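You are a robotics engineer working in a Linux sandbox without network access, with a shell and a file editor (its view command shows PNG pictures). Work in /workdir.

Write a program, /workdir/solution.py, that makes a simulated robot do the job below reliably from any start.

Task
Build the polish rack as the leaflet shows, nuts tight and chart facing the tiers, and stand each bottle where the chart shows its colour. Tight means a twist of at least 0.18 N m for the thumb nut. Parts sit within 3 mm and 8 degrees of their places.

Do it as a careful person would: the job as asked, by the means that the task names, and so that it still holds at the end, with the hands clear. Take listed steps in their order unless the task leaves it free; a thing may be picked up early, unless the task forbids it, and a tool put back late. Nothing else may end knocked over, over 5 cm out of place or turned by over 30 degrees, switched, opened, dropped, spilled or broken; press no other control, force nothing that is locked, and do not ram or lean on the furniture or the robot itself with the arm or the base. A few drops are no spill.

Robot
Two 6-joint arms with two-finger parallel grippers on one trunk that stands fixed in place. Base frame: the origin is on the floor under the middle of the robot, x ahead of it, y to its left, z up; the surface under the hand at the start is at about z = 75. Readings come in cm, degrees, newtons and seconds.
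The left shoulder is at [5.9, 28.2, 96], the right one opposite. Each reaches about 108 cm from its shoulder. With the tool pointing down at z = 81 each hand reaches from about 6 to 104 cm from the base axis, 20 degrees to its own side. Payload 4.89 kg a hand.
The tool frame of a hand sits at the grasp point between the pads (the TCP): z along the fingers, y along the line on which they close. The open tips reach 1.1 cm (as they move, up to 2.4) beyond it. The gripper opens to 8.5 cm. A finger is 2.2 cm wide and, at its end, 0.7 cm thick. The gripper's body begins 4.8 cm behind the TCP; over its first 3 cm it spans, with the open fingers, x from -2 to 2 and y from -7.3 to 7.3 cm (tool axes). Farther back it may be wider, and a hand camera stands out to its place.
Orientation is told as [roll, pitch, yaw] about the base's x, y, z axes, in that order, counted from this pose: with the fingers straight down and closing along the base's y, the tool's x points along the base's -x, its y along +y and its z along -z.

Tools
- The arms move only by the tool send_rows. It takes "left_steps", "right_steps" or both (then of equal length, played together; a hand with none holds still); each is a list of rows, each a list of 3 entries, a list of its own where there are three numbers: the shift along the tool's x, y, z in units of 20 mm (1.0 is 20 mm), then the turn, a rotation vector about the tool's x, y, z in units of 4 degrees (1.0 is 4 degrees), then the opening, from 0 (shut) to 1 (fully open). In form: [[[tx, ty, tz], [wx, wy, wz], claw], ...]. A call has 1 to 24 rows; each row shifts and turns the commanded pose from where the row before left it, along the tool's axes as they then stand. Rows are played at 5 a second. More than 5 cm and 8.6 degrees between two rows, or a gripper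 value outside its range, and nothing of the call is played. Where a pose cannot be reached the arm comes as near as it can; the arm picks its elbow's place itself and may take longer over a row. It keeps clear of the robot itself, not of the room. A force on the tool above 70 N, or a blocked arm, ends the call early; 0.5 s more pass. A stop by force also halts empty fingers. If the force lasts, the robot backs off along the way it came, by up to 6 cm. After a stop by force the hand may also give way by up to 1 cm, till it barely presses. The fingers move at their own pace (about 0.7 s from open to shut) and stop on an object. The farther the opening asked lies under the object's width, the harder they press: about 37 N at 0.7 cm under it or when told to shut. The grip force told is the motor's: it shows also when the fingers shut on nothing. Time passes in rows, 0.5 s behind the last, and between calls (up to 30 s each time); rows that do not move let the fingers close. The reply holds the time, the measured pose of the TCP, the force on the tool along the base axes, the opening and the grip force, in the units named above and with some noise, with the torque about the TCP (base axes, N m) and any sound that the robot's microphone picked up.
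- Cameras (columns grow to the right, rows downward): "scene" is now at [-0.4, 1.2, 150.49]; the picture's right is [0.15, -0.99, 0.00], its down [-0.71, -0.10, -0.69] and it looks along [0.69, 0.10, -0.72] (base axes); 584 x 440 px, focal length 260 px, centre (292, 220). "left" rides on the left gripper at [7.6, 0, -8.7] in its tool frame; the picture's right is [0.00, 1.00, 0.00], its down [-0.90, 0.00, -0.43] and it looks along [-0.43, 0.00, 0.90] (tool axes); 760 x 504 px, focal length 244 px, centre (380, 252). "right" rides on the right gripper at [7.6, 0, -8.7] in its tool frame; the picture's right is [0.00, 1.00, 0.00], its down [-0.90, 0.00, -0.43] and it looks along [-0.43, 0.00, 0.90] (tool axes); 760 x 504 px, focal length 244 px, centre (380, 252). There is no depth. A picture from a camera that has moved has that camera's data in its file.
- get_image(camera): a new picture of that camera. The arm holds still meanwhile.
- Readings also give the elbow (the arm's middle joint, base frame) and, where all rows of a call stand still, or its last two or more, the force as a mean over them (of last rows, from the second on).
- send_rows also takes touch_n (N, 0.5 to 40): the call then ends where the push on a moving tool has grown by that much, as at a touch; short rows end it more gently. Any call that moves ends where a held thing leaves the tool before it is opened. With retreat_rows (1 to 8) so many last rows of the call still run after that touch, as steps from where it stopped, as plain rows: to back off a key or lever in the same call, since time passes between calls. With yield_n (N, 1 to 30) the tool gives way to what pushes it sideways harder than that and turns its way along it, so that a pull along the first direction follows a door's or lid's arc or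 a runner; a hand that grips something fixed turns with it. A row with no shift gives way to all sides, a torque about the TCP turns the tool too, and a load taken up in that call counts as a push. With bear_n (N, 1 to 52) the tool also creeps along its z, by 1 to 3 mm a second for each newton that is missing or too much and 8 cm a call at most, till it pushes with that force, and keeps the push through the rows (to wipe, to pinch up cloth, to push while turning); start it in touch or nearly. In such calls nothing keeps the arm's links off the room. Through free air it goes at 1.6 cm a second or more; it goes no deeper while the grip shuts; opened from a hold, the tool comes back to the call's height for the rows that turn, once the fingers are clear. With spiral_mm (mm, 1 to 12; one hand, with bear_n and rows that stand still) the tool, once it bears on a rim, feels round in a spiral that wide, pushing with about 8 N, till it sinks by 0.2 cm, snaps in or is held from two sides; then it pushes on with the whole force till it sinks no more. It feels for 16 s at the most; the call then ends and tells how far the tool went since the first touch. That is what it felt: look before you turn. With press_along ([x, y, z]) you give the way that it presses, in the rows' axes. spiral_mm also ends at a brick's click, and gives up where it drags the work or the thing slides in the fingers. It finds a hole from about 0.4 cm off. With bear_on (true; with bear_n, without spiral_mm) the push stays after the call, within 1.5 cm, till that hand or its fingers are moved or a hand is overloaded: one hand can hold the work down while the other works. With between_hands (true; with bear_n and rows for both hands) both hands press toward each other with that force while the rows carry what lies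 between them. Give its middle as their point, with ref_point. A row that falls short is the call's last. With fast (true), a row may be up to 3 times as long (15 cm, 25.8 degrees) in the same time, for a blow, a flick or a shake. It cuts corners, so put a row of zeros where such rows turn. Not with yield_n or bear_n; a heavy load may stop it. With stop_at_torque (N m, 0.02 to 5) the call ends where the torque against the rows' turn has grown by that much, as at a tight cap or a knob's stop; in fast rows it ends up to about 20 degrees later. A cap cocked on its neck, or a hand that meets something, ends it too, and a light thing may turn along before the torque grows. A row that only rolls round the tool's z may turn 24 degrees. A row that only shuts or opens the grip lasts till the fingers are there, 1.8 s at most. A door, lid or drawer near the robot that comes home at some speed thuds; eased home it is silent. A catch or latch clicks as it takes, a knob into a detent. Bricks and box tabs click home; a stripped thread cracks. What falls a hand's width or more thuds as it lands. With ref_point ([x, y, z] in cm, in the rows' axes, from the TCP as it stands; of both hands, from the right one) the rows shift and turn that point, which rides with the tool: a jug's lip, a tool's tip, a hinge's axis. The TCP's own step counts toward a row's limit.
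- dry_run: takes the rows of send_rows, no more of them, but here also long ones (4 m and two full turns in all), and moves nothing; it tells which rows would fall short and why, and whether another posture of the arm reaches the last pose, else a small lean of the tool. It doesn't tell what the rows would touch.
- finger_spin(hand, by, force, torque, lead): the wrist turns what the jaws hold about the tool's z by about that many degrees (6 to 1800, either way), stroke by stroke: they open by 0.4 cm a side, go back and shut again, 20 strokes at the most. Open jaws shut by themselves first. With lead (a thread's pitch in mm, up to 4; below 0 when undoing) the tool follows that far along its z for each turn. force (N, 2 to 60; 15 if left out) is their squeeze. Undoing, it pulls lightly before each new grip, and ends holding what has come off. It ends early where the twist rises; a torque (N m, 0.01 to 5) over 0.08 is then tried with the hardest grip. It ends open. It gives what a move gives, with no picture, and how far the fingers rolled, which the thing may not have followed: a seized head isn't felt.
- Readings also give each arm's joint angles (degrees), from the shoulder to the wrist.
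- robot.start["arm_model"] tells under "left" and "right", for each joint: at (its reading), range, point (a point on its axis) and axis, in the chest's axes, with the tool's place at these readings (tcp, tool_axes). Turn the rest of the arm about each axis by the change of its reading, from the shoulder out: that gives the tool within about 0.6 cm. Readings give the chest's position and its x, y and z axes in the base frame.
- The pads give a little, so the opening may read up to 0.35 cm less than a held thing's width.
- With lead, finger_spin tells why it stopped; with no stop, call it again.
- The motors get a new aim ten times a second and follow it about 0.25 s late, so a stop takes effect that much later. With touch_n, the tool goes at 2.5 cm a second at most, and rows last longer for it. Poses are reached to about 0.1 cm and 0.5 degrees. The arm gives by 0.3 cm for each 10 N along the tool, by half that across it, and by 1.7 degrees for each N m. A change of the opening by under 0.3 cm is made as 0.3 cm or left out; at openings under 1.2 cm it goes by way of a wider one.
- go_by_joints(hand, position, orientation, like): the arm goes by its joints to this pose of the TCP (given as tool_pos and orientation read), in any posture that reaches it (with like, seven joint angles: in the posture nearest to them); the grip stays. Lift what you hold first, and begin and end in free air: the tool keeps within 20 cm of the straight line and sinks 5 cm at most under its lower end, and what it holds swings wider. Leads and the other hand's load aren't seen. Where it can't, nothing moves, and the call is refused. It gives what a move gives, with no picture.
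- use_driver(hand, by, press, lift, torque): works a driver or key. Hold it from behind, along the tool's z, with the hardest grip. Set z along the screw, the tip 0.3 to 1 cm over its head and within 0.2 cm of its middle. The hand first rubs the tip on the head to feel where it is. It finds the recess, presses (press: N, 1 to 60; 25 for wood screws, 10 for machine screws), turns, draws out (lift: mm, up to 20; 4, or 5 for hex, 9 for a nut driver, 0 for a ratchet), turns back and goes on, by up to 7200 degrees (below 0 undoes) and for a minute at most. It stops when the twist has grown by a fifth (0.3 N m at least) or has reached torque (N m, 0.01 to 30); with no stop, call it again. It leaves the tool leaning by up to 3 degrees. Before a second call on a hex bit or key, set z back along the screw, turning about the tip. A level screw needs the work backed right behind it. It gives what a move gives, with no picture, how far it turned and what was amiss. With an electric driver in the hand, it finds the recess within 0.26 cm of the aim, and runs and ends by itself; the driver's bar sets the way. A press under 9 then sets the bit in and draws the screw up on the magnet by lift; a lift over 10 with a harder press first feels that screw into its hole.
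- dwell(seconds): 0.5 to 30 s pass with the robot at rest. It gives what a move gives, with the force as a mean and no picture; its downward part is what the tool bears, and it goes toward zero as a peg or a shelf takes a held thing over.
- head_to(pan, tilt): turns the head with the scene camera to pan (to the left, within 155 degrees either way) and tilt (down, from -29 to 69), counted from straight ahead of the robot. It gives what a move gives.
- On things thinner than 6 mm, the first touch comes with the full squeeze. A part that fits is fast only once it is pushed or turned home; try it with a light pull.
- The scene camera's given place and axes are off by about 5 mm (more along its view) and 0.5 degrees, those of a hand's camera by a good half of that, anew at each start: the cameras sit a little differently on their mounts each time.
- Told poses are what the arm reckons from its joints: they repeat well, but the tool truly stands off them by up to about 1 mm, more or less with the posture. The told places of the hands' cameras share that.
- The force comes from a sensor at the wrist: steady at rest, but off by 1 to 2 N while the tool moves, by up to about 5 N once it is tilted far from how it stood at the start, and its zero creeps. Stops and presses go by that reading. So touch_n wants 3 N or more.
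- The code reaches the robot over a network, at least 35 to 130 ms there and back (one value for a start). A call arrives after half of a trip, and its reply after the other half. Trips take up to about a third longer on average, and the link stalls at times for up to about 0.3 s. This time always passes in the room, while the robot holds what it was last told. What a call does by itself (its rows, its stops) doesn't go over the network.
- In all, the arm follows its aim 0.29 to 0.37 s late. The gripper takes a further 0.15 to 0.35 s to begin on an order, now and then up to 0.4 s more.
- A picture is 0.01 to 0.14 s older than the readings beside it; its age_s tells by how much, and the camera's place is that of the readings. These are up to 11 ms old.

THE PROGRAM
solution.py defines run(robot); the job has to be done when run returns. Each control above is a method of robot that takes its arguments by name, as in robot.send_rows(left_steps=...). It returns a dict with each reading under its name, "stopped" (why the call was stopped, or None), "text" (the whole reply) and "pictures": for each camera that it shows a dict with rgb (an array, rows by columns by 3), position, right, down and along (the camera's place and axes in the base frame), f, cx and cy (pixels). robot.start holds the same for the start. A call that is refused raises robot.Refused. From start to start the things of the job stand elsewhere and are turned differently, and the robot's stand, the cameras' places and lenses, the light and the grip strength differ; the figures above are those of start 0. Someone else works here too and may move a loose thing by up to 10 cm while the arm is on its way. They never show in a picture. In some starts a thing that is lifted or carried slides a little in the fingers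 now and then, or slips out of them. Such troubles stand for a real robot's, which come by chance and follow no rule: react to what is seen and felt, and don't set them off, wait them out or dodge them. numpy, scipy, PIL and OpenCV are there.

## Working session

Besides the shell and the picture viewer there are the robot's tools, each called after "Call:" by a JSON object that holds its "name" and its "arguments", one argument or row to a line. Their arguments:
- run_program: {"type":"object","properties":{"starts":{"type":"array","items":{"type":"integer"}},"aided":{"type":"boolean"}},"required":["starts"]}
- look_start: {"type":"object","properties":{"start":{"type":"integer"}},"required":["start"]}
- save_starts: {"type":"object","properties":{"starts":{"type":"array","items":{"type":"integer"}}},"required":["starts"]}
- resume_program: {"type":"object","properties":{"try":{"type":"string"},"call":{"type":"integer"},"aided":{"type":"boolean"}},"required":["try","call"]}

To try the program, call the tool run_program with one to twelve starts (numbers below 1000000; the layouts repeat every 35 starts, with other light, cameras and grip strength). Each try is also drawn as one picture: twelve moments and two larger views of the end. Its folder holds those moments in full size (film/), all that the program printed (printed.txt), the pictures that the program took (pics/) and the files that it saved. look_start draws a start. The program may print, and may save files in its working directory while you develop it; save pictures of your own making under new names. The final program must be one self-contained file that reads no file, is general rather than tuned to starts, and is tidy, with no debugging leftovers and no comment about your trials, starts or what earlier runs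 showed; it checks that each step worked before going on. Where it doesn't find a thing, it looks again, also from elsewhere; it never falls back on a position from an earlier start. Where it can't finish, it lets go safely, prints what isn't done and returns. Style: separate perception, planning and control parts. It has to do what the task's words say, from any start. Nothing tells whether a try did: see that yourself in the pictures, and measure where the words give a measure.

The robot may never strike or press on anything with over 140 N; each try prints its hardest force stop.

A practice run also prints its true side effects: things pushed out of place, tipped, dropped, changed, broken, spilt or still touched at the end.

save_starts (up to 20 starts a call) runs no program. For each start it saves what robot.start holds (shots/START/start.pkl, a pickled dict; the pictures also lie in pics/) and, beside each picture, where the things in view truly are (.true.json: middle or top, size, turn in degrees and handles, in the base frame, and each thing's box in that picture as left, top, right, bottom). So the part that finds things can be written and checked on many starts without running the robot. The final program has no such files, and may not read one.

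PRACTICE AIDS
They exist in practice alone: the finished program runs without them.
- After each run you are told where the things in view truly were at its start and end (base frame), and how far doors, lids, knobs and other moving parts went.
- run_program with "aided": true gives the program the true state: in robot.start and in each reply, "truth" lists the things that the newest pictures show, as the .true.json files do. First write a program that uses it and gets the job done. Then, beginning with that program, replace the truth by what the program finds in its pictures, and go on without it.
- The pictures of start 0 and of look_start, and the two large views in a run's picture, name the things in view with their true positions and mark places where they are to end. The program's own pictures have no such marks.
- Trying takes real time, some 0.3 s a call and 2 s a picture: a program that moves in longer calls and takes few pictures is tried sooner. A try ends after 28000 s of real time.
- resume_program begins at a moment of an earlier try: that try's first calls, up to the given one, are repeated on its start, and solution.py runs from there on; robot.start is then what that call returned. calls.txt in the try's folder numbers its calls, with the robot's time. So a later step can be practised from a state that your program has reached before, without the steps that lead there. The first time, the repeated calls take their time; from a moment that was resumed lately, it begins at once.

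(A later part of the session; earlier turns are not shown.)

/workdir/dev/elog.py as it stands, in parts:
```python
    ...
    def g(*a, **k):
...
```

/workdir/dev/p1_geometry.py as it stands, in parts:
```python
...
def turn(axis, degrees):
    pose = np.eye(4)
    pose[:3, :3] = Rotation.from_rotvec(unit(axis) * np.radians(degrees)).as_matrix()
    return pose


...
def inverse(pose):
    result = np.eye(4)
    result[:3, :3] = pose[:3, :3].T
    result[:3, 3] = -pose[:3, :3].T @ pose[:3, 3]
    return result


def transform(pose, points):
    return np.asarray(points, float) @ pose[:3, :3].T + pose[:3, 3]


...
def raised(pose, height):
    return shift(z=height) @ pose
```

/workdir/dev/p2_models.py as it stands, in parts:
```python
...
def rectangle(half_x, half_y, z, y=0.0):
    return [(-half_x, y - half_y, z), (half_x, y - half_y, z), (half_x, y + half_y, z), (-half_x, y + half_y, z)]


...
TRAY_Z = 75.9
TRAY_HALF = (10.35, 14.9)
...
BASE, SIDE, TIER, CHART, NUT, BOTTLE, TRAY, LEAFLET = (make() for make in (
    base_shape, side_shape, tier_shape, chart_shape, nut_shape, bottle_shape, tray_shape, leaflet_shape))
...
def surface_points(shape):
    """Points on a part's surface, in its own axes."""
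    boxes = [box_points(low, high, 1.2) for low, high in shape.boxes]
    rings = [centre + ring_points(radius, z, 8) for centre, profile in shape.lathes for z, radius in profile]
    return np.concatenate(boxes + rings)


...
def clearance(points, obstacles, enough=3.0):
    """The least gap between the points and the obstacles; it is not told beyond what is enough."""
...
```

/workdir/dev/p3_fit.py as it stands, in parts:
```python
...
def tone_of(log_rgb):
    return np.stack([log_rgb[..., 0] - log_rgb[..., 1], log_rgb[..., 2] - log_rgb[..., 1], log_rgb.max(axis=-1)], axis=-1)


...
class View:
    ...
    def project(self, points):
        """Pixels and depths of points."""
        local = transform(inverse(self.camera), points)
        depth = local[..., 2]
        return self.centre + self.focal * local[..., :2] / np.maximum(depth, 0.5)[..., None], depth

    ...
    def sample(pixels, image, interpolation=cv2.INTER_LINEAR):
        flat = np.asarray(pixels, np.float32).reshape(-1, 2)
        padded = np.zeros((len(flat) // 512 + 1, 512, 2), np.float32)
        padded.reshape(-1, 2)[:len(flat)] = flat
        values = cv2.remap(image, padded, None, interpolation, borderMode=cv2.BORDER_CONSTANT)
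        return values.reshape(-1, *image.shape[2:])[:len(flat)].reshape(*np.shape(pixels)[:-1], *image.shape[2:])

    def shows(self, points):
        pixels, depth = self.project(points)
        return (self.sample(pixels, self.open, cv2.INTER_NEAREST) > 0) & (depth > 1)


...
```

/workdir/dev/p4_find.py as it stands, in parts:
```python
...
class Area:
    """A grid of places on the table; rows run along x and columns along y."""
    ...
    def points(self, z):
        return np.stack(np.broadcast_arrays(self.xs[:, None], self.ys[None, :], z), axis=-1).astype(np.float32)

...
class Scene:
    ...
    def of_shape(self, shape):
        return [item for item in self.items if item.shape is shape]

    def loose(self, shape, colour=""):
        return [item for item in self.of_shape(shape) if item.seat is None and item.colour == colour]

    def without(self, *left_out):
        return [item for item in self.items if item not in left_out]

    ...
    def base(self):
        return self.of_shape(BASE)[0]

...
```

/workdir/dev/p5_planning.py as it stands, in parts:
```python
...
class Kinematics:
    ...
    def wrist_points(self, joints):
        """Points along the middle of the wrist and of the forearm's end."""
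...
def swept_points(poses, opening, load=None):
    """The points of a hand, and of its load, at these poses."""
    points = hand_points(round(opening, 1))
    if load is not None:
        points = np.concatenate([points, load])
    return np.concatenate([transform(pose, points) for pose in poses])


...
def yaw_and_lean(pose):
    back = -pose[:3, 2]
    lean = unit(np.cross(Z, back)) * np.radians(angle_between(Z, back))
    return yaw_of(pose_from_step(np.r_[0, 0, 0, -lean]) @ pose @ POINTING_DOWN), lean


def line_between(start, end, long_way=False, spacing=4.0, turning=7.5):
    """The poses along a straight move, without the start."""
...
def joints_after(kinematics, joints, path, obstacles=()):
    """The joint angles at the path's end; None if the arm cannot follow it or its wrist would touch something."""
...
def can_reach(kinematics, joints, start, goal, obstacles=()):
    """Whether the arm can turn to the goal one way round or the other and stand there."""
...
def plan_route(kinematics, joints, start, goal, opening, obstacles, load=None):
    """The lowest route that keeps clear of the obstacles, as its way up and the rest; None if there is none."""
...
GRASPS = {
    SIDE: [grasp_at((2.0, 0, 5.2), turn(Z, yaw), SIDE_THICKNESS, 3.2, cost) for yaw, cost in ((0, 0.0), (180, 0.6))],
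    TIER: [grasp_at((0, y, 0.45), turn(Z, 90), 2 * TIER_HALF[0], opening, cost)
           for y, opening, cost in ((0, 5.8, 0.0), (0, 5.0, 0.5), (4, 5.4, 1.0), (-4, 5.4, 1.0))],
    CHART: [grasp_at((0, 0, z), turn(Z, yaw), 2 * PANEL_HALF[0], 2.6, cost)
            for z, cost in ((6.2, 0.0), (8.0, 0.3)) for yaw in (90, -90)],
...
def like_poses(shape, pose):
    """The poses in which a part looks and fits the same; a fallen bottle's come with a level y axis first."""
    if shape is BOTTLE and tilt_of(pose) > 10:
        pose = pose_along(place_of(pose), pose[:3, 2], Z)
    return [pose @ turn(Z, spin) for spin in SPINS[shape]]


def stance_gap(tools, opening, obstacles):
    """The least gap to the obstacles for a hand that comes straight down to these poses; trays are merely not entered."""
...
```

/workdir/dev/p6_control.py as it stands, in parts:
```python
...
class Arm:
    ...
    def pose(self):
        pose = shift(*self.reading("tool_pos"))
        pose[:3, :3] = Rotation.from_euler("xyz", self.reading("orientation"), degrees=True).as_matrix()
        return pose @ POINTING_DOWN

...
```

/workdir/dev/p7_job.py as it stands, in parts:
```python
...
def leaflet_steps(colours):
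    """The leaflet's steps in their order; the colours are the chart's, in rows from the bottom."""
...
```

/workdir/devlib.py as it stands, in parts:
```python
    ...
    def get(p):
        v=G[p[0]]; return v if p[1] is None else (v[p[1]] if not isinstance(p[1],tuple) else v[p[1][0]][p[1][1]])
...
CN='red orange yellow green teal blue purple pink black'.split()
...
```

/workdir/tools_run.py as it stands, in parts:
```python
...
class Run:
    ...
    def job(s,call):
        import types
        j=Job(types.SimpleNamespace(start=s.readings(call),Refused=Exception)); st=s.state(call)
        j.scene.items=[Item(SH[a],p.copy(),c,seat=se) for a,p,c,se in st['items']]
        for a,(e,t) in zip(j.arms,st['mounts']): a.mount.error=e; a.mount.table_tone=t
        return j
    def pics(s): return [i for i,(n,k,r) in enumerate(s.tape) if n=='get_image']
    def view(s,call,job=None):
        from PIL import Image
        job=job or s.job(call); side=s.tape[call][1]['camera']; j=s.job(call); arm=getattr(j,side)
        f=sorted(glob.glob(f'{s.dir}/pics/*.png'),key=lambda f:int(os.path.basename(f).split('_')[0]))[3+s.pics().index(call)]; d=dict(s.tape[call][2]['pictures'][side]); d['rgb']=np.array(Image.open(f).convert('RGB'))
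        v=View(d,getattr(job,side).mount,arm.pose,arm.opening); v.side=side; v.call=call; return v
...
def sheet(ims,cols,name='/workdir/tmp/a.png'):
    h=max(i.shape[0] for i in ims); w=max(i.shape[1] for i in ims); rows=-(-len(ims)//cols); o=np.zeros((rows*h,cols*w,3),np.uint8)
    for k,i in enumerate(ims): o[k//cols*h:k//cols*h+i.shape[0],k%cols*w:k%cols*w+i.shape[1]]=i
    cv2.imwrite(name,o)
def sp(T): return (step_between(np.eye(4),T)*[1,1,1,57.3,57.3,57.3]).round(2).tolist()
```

View /workdir/tmp/a.png

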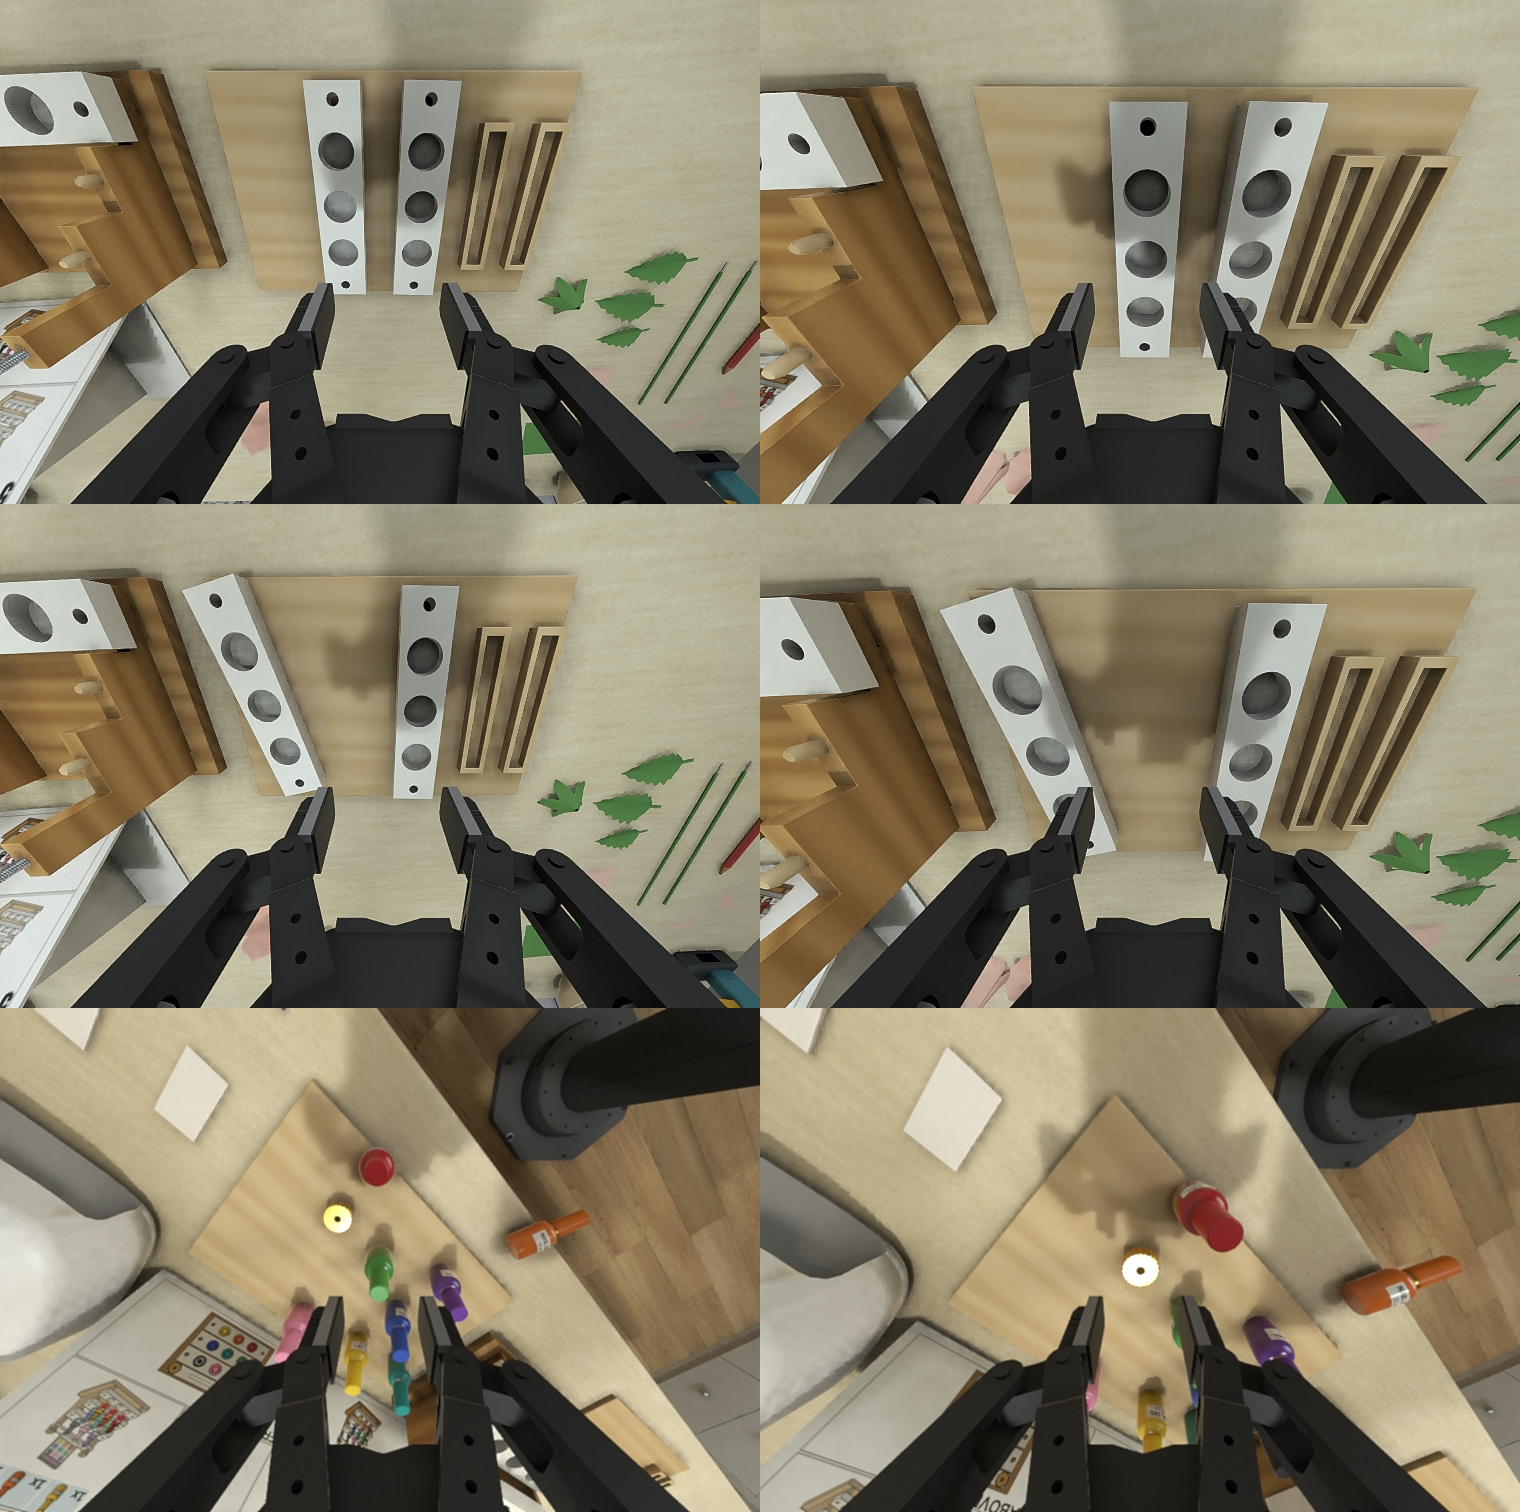

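```bash
cd /workdir && cat > tmp/u3.py <<'EOF'
exec(open('/workdir/tools_run.py').read())
def dump(name,a,b,side='right'):
    R=Run(name); print(name)
    for c in range(a,b):
        n,k,r=R.tape[c]
        if n!='send_rows': continue
        rows=k[side+'_steps']
        print(c,len(rows),f"turn {sum(x[1][2] for x in rows)*4:.1f} ask {rows[-1][2]*8.5:.2f}",r[side+'_tool_pos'],r[side+'_orientation'][2],r[side+'_ft_force'],r[side+'_ft_torque'][2],r[side+'_gripper_width'],r[side+'_grip_force'],(r['stopped'] or '')[:20], [l for l in r['text'].split('\n') if 'sound' in l or 'heard' in l])
dump('013_start4',196,238); dump('013_start4',465,478); dump('013_start5',190,202)
print(Run('013_start4').tape[200][2]['stopped'])
EOF
python3 tmp/u3.py
```

```text
013_start4
196 9 turn 90.0 ask 2.25 [76.08, -3.37, 93.61] 43.7 [-0.1, 0.2, 0.8] 0.01 2.6 17.6  []
197 7 turn -90.0 ask 2.25 [76.08, -3.38, 93.61] 133.7 [-0.3, 0.2, 0.9] 0.01 2.6 18.1  []
198 9 turn 90.0 ask 2.25 [76.07, -3.39, 93.59] 43.9 [-0.7, -0.1, 1.0] 0.08 2.6 17.5  []
199 7 turn -90.0 ask 2.25 [76.09, -3.33, 93.64] 133.8 [-1.3, -0.2, 0.9] 0.03 2.6 17.8  []
200 9 turn 90.0 ask 2.25 [76.06, -3.33, 93.63] 123.4 [-1.2, 0.1, 0.6] -0.14 2.6 18.1 stopped in row 3 (ri []
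201 4 turn -10.3 ask 1.85 [76.14, -3.33, 93.57] 133.9 [-1.4, -0.2, 0.7] 0.0 2.69 22.9  []
202 3 turn 8.0 ask 1.85 [76.13, -3.35, 93.57] 125.8 [-0.6, 0.1, 0.9] 0.0 2.65 21.1  []
203 3 turn 8.0 ask 1.85 [76.13, -3.35, 93.57] 118.3 [-0.7, -0.2, 0.8] 0.13 2.6 20.7  []
204 3 turn 6.0 ask 1.85 [76.11, -3.37, 93.57] 112.4 [-1.1, -0.9, 0.7] 0.2 2.65 21.0  []
205 3 turn 3.2 ask 1.85 [76.1, -3.37, 93.56] 108.9 [-1.0, -0.3, 0.4] 0.18 2.65 21.9  []
206 3 turn 4.0 ask 1.85 [76.12, -3.36, 93.56] 105.2 [-0.6, -2.0, 0.7] 0.15 2.69 22.8  []
207 3 turn 5.2 ask 1.85 [76.1, -3.34, 93.56] 99.6 [-0.5, -0.1, 0.7] 0.13 2.69 22.7  []
208 3 turn 6.0 ask 1.85 [76.11, -3.34, 93.56] 93.7 [-0.6, 0.2, 0.4] 0.11 2.69 22.7  []
209 5 turn -40.0 ask 2.25 [76.1, -3.34, 93.57] 133.8 [-1.2, 0.2, 0.6] 0.04 2.69 18.3  []
210 9 turn 90.0 ask 2.25 [76.19, -3.43, 93.56] 128.9 [-0.2, 0.2, 0.8] -0.1 2.69 18.7 stopped in row 3 (ri []
211 4 turn -4.8 ask 1.85 [76.08, -3.32, 93.58] 133.6 [-0.3, 0.3, 0.8] 0.02 2.69 22.5  []
212 3 turn 8.0 ask 1.85 [76.08, -3.33, 93.58] 126.0 [0.0, 0.1, 0.5] 0.11 2.69 23.1  []
213 3 turn 6.8 ask 1.85 [76.08, -3.33, 93.58] 118.9 [-0.3, 0.4, 0.5] 0.04 2.65 21.6  []
214 3 turn 8.0 ask 1.85 [76.06, -3.33, 93.58] 111.4 [-1.0, -0.3, 0.4] 0.19 2.6 21.7  []
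215 3 turn 3.6 ask 1.85 [76.07, -3.33, 93.58] 107.9 [-0.5, -0.1, 0.8] 0.2 2.65 21.5  []
216 3 turn 3.2 ask 1.85 [76.07, -3.33, 93.58] 104.5 [-0.2, 0.0, 0.9] 0.18 2.69 22.1  []
217 3 turn 4.0 ask 1.85 [76.07, -3.33, 93.58] 100.4 [-0.1, 0.1, 0.5] 0.15 2.69 22.5  []
218 3 turn 5.2 ask 1.85 [76.08, -3.33, 93.57] 95.2 [-0.1, 0.3, 0.4] 0.13 2.69 22.8  []
219 3 turn 6.0 ask 1.85 [76.09, -3.33, 93.57] 89.0 [-0.1, 0.2, 0.5] 0.07 2.69 22.1  []
220 3 turn 8.0 ask 1.85 [76.1, -3.31, 93.58] 81.3 [-0.2, 0.4, 0.7] 0.19 2.6 21.7  []
221 3 turn 3.6 ask 1.85 [76.11, -3.31, 93.58] 77.8 [0.0, 0.4, 0.3] 0.19 2.65 21.5  []
222 6 turn -56.1 ask 2.25 [76.08, -3.34, 93.47] 133.5 [-1.1, -0.2, 0.5] 0.02 2.69 17.5  []
223 9 turn 90.0 ask 2.25 [76.1, -3.35, 93.48] 133.0 [-0.2, 0.2, 0.3] -0.05 2.69 18.5 stopped in row 2 (ri []
224 4 turn -0.7 ask 1.85 [76.11, -3.35, 93.49] 133.6 [-0.2, 0.2, 0.4] 0.01 2.69 21.9  []
225 3 turn 8.0 ask 1.85 [76.1, -3.37, 93.48] 125.7 [-0.3, -0.1, 0.9] 0.12 2.69 22.8  []
226 3 turn 6.6 ask 1.85 [76.1, -3.37, 93.48] 119.0 [-0.3, 0.2, 0.3] 0.08 2.69 22.0  []
227 3 turn 8.0 ask 1.85 [76.1, -3.37, 93.48] 111.4 [-0.3, -0.3, 0.7] 0.13 2.6 21.7  []
228 3 turn 6.2 ask 1.85 [76.09, -3.38, 93.48] 105.1 [-0.6, 0.3, 0.8] 0.16 2.65 21.7  []
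229 3 turn 5.0 ask 1.85 [76.09, -3.38, 93.48] 100.1 [-0.3, 0.0, 0.5] 0.16 2.69 23.0  []
230 3 turn 5.0 ask 1.85 [76.09, -3.38, 93.48] 95.1 [-0.4, 0.1, 0.5] 0.13 2.69 22.9  []
231 3 turn 6.2 ask 1.85 [76.1, -3.38, 93.48] 88.8 [-0.5, 0.3, 0.6] 0.07 2.69 22.2  []
232 3 turn 8.0 ask 1.85 [76.1, -3.38, 93.48] 80.9 [-0.5, 0.4, 0.6] 0.17 2.6 21.8  []
233 3 turn 4.6 ask 1.85 [76.1, -3.38, 93.48] 76.4 [0.0, 0.5, 0.7] 0.21 2.65 21.8  []
234 3 turn 3.0 ask 1.85 [76.11, -3.37, 93.48] 73.4 [-0.6, 0.1, 0.3] 0.19 2.69 21.9  []
235 3 turn 3.8 ask 1.85 [76.11, -3.37, 93.48] 69.5 [0.0, 0.3, 0.3] 0.17 2.69 22.8  []
236 3 turn 4.6 ask 1.85 [76.11, -3.37, 93.48] 65.0 [-0.2, 0.3, 0.7] 0.16 2.69 23.3  []
237 6 turn -68.8 ask 2.25 [76.06, -3.28, 93.61] 133.5 [-1.1, -0.1, 0.5] 0.02 2.69 17.3  []
013_start4
465 6 turn -46.2 ask 2.25 [76.12, -3.36, 93.19] 133.5 [-0.3, 0.3, 0.1] 0.02 2.69 17.5  []
466 9 turn 90.0 ask 2.25 [76.11, -3.36, 93.19] 122.6 [-0.7, 0.1, 0.5] -0.04 2.6 17.0 stopped in row 3 (ri []
467 4 turn -11.1 ask 1.85 [76.11, -3.37, 93.21] 133.9 [0.0, 0.3, 0.5] 0.01 2.69 22.6  []
468 3 turn 8.0 ask 1.85 [76.12, -3.37, 93.19] 126.1 [-0.4, -0.2, 0.4] 0.11 2.65 21.2  []
469 3 turn 7.2 ask 1.85 [76.11, -3.37, 93.19] 119.0 [0.1, 0.1, 0.2] 0.26 2.65 21.6  []
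470 3 turn 2.5 ask 1.85 [76.11, -3.38, 93.19] 116.7 [-0.2, 0.0, 0.6] 0.23 2.65 21.9  []
471 3 turn 2.5 ask 1.85 [76.11, -3.37, 93.18] 114.1 [-0.1, -0.2, 0.7] 0.2 2.69 22.0  []
472 3 turn 3.6 ask 1.85 [76.11, -3.37, 93.18] 110.4 [0.0, -0.1, 0.4] 0.18 2.69 22.6  []
473 3 turn 4.4 ask 1.85 [76.11, -3.37, 93.17] 105.8 [0.1, 0.2, 0.3] 0.15 2.69 22.6  []
474 3 turn 5.6 ask 1.85 [76.12, -3.37, 93.17] 100.0 [-0.1, 0.0, 0.7] 0.06 2.65 22.1  []
475 3 turn 8.0 ask 1.85 [76.12, -3.37, 93.17] 92.6 [0.3, 0.3, 0.3] 0.21 2.6 21.0  []
476 3 turn 3.2 ask 1.85 [76.12, -3.37, 93.17] 89.4 [0.1, 0.0, 0.6] 0.32 2.65 21.6  []
477 1 turn 0.0 ask 4.00 [76.12, -3.37, 93.17] 88.9 [0.1, -0.2, 0.6] 0.02 4.03 0.0  []
013_start5
190 7 turn -90.0 ask 2.25 [68.53, 17.05, 93.62] 40.7 [0.4, -0.3, 0.0] -0.01 2.69 20.5  []
191 9 turn 90.0 ask 2.25 [68.51, 17.07, 93.6] -49.4 [0.2, 0.0, 0.2] 0.05 2.69 20.2  []
192 7 turn -90.1 ask 2.25 [68.6, 16.97, 93.6] 40.9 [-0.2, 0.3, 0.0] 0.0 2.69 20.6  []
193 9 turn 90.0 ask 2.25 [68.58, 16.99, 93.61] 34.9 [-0.3, 0.8, 0.3] -0.05 2.64 18.7 stopped in row 3 (ri []
194 4 turn -5.9 ask 1.85 [68.57, 17.01, 93.53] 40.8 [0.1, 0.5, 0.0] -0.02 2.69 40.9  []
195 3 turn 8.0 ask 1.85 [68.57, 17.0, 93.52] 33.2 [0.3, 0.0, 0.0] 0.05 2.69 41.0  []
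196 3 turn 8.0 ask 1.85 [68.57, 17.0, 93.52] 25.1 [0.1, 0.0, -0.4] 0.12 2.69 40.8  []
197 3 turn 6.0 ask 1.85 [68.57, 17.0, 93.52] 19.1 [0.4, 0.2, -0.1] 0.06 2.64 39.5  []
198 3 turn 8.0 ask 1.85 [68.57, 16.99, 93.52] 11.4 [0.5, 0.2, -0.3] 0.19 2.59 39.4  []
199 3 turn 3.2 ask 1.85 [68.57, 16.99, 93.52] 8.1 [0.4, 0.2, 0.0] 0.18 2.59 39.8  []
200 3 turn 3.6 ask 1.85 [68.57, 16.99, 93.52] 4.6 [0.6, 0.0, -0.1] 0.29 2.59 39.5  []
201 1 turn 0.0 ask 4.00 [68.57, 16.99, 93.52] 4.1 [0.3, 0.3, -0.1] -0.01 4.03 0.0  []
stopped in row 3 (right hand): the torque grew by the amount asked; the commanded pose is now the measured one
```

```bash
cd /workdir && cat > tmp/u4.py <<'EOF'
exec(open('/workdir/tools_run.py').read())
for n in (0,2,4,5):
    R=Run(f'013_start{n}'); print(n,[max(r.get(s+'_grip_force',0) for _,_,r in R.tape if isinstance(r,dict)) for s in ('left','right')])
R=Run('013_start0'); j=R.job(230); a=j.right
nut=j.scene.loose(NUT)[0]; obs=j.scene.without(nut); g=GRASPS[NUT][0]
seat=leaflet_steps([CN[:3]]*3)[7].seat
for sw in (0,45,-45):
  for spin in (0,90,180,270):
    goal=raised(j.scene.base.pose@seat@turn(Z,sw+spin),3.8)@g.tool
    print(sw,spin,round(yaw_and_lean(goal)[0]),can_reach(a.kinematics,a.joints,a.aim,goal,obs),plan_route(a.kinematics,a.joints,a.aim,goal,2.65,obs,transform(inverse(g.tool),surface_points(NUT))) is not None)
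print(a.joints, a.kinematics.limits)
R=Run('013_start4'); j=R.job(507); nut=j.scene.loose(NUT)[0]; obs=j.scene.without(nut)
for a in j.arms:
  for p in like_poses(NUT,nut.pose)[::2]:
    t=p@g.tool; J=joints_after(a.kinematics,a.joints,line_between(a.aim,t))
    print(a.side,round(yaw_and_lean(t)[0]),round(stance_gap([t],4.0,obs),1),J is not None and round(clearance(a.kinematics.wrist_points(J),obs,9),1))
EOF
python3 tmp/u4.py
```

```text
0 [36.7, 36.7]
2 [25.8, 25.9]
4 [22.8, 23.6]
5 [41.4, 41.6]
0 0 -2 True False
0 90 88 True False
0 180 178 True False
0 270 -92 True False
45 0 43 True False
45 90 133 True False
45 180 -137 True False
45 270 -47 True False
-45 0 -47 True False
-45 90 43 True False
-45 180 133 True False
-45 270 -137 True False
[  4.4  17.9 124.1 141.9  89.9   4.2] [[-170.  170.]
 [ -95.  112.]
 [   2.  164.]
 [ -66.  273.]
 [-170.  170.]
 [-175.  175.]]Traceback (most recent call last):
  File "/workdir/tmp/u4.py", line 12, in <module>
    R=Run('013_start4'); j=R.job(507); nut=j.scene.loose(NUT)[0]; obs=j.scene.without(nut)
                                           ~~~~~~~~~~~~~~~~~~^^^
IndexError: list index out of range
```

```bash
cd /workdir && cat > tmp/u4.py <<'EOF'
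exec(open('/workdir/tools_run.py').read())
R=Run('013_start0'); j=R.job(230); a=j.right; g=GRASPS[NUT][0]
nut=j.scene.loose(NUT)[0]; obs=j.scene.without(nut); load=transform(inverse(g.tool),surface_points(NUT))
seat=leaflet_steps([CN[:3]]*3)[7].seat
goal=raised(j.scene.base.pose@seat@turn(Z,135),3.8)@g.tool; start=a.aim
print(sp(start),sp(goal))
for h in np.arange(97,125,2.5):
    s,e=raised(start,h-start[2,3]),raised(goal,h-goal[2,3]); sw=swept_points(line_between(s,e,spacing=1.5),2.65,load)
    print(h,[(str(o),round(clearance(sw,[o]),1)) for o in obs if clearance(sw,[o])<3],joints_after(a.kinematics,a.joints,line_between(start,s)+line_between(s,e)+line_between(e,goal)) is not None,joints_after(a.kinematics,a.joints,line_between(start,s)+line_between(s,e)+line_between(e,goal),obs) is not None)
R=Run('013_start4'); j=R.job(506); nut=j.scene.loose(NUT)[0]; obs=j.scene.without(nut)
for a in j.arms:
  for p in like_poses(NUT,nut.pose)[::2]:
    t=p@g.tool; J=joints_after(a.kinematics,a.joints,line_between(a.aim,t))
    print(a.side,round(yaw_and_lean(t)[0]),round(stance_gap([t],4.0,obs),1),J is not None and round(clearance(a.kinematics.wrist_points(J),obs,9),1))
EOF
python3 tmp/u4.py
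```

```text
[51.96, -25.0, 81.35, 0.47, -179.91, -0.16] [70.12, 18.62, 97.22, -165.21, 71.47, 0.02]
97.0 [('chart', -0.3), ('side', 2.3)] True True
99.5 [('chart', -0.2)] True True
102.0 [('chart', -0.2)] False False
104.5 [('chart', 1.5)] False False
107.0 [] False False
109.5 [] False False
112.0 [] False False
114.5 [] False False
117.0 [] False False
119.5 [] False False
122.0 [] False False
124.5 [] False False
left 0 0.7 False
left 30 1.4 False
left 60 2.0 False
left 90 2.0 False
left 120 2.0 False
left 150 0.6 False
left -180 0.7 False
left -150 1.4 False
left -120 2.0 False
left -90 2.0 False
left -60 2.0 False
left -30 0.6 False
right 0 0.7 9
right 30 1.4 9
right 60 2.0 9
right 90 2.0 9
right 120 2.0 9
right 150 0.6 9
right -180 0.7 False
right -150 1.4 9
right -120 2.0 9
right -90 2.0 9
right -60 2.0 9
right -30 0.6 9
```

```bash
cd /workdir
cat > tmp/u5.py <<'EOF'
exec(open('/workdir/tools_run.py').read())
ims=[]
for n in (0,2,4,5):
    R=Run(f'013_start{n}'); j=R.job(32); V=[R.view(c,j) for c in R.pics() if c<=R.states[0]['call']]
    area=Area(j.scene.base.place,20,54); points=area.points(TRAY_Z)
    tones = np.array([tone_of(view.sample(view.project(points)[0], view.log_rgb)) - view.mount.table_tone for view in V])
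    hidden = [~view.shows(points) | (np.linalg.norm(points - view.eye, axis=-1) > 55) for view in V]
    w=np.ma.median(np.ma.array(tones[..., 0] - tones[..., 1], mask=hidden), axis=0).filled(0).astype(np.float32)
    im=cv2.cvtColor(np.clip(100+w*500,0,255).astype(np.uint8),cv2.COLOR_GRAY2BGR); im=cv2.resize(im,None,fx=2,fy=2)
    for t in j.scene.of_shape(TRAY):
        P=transform(t.pose,rectangle(*TRAY_HALF,0)); cv2.polylines(im,[np.c_[(P[:,1]-area.ys[0])*8,(P[:,0]-area.xs[0])*8].astype(np.int32)],True,(0,0,255),1)
    ims.append(im)
sheet(ims,2)
EOF
python3 tmp/u5.py
```

```text
(no output)
```

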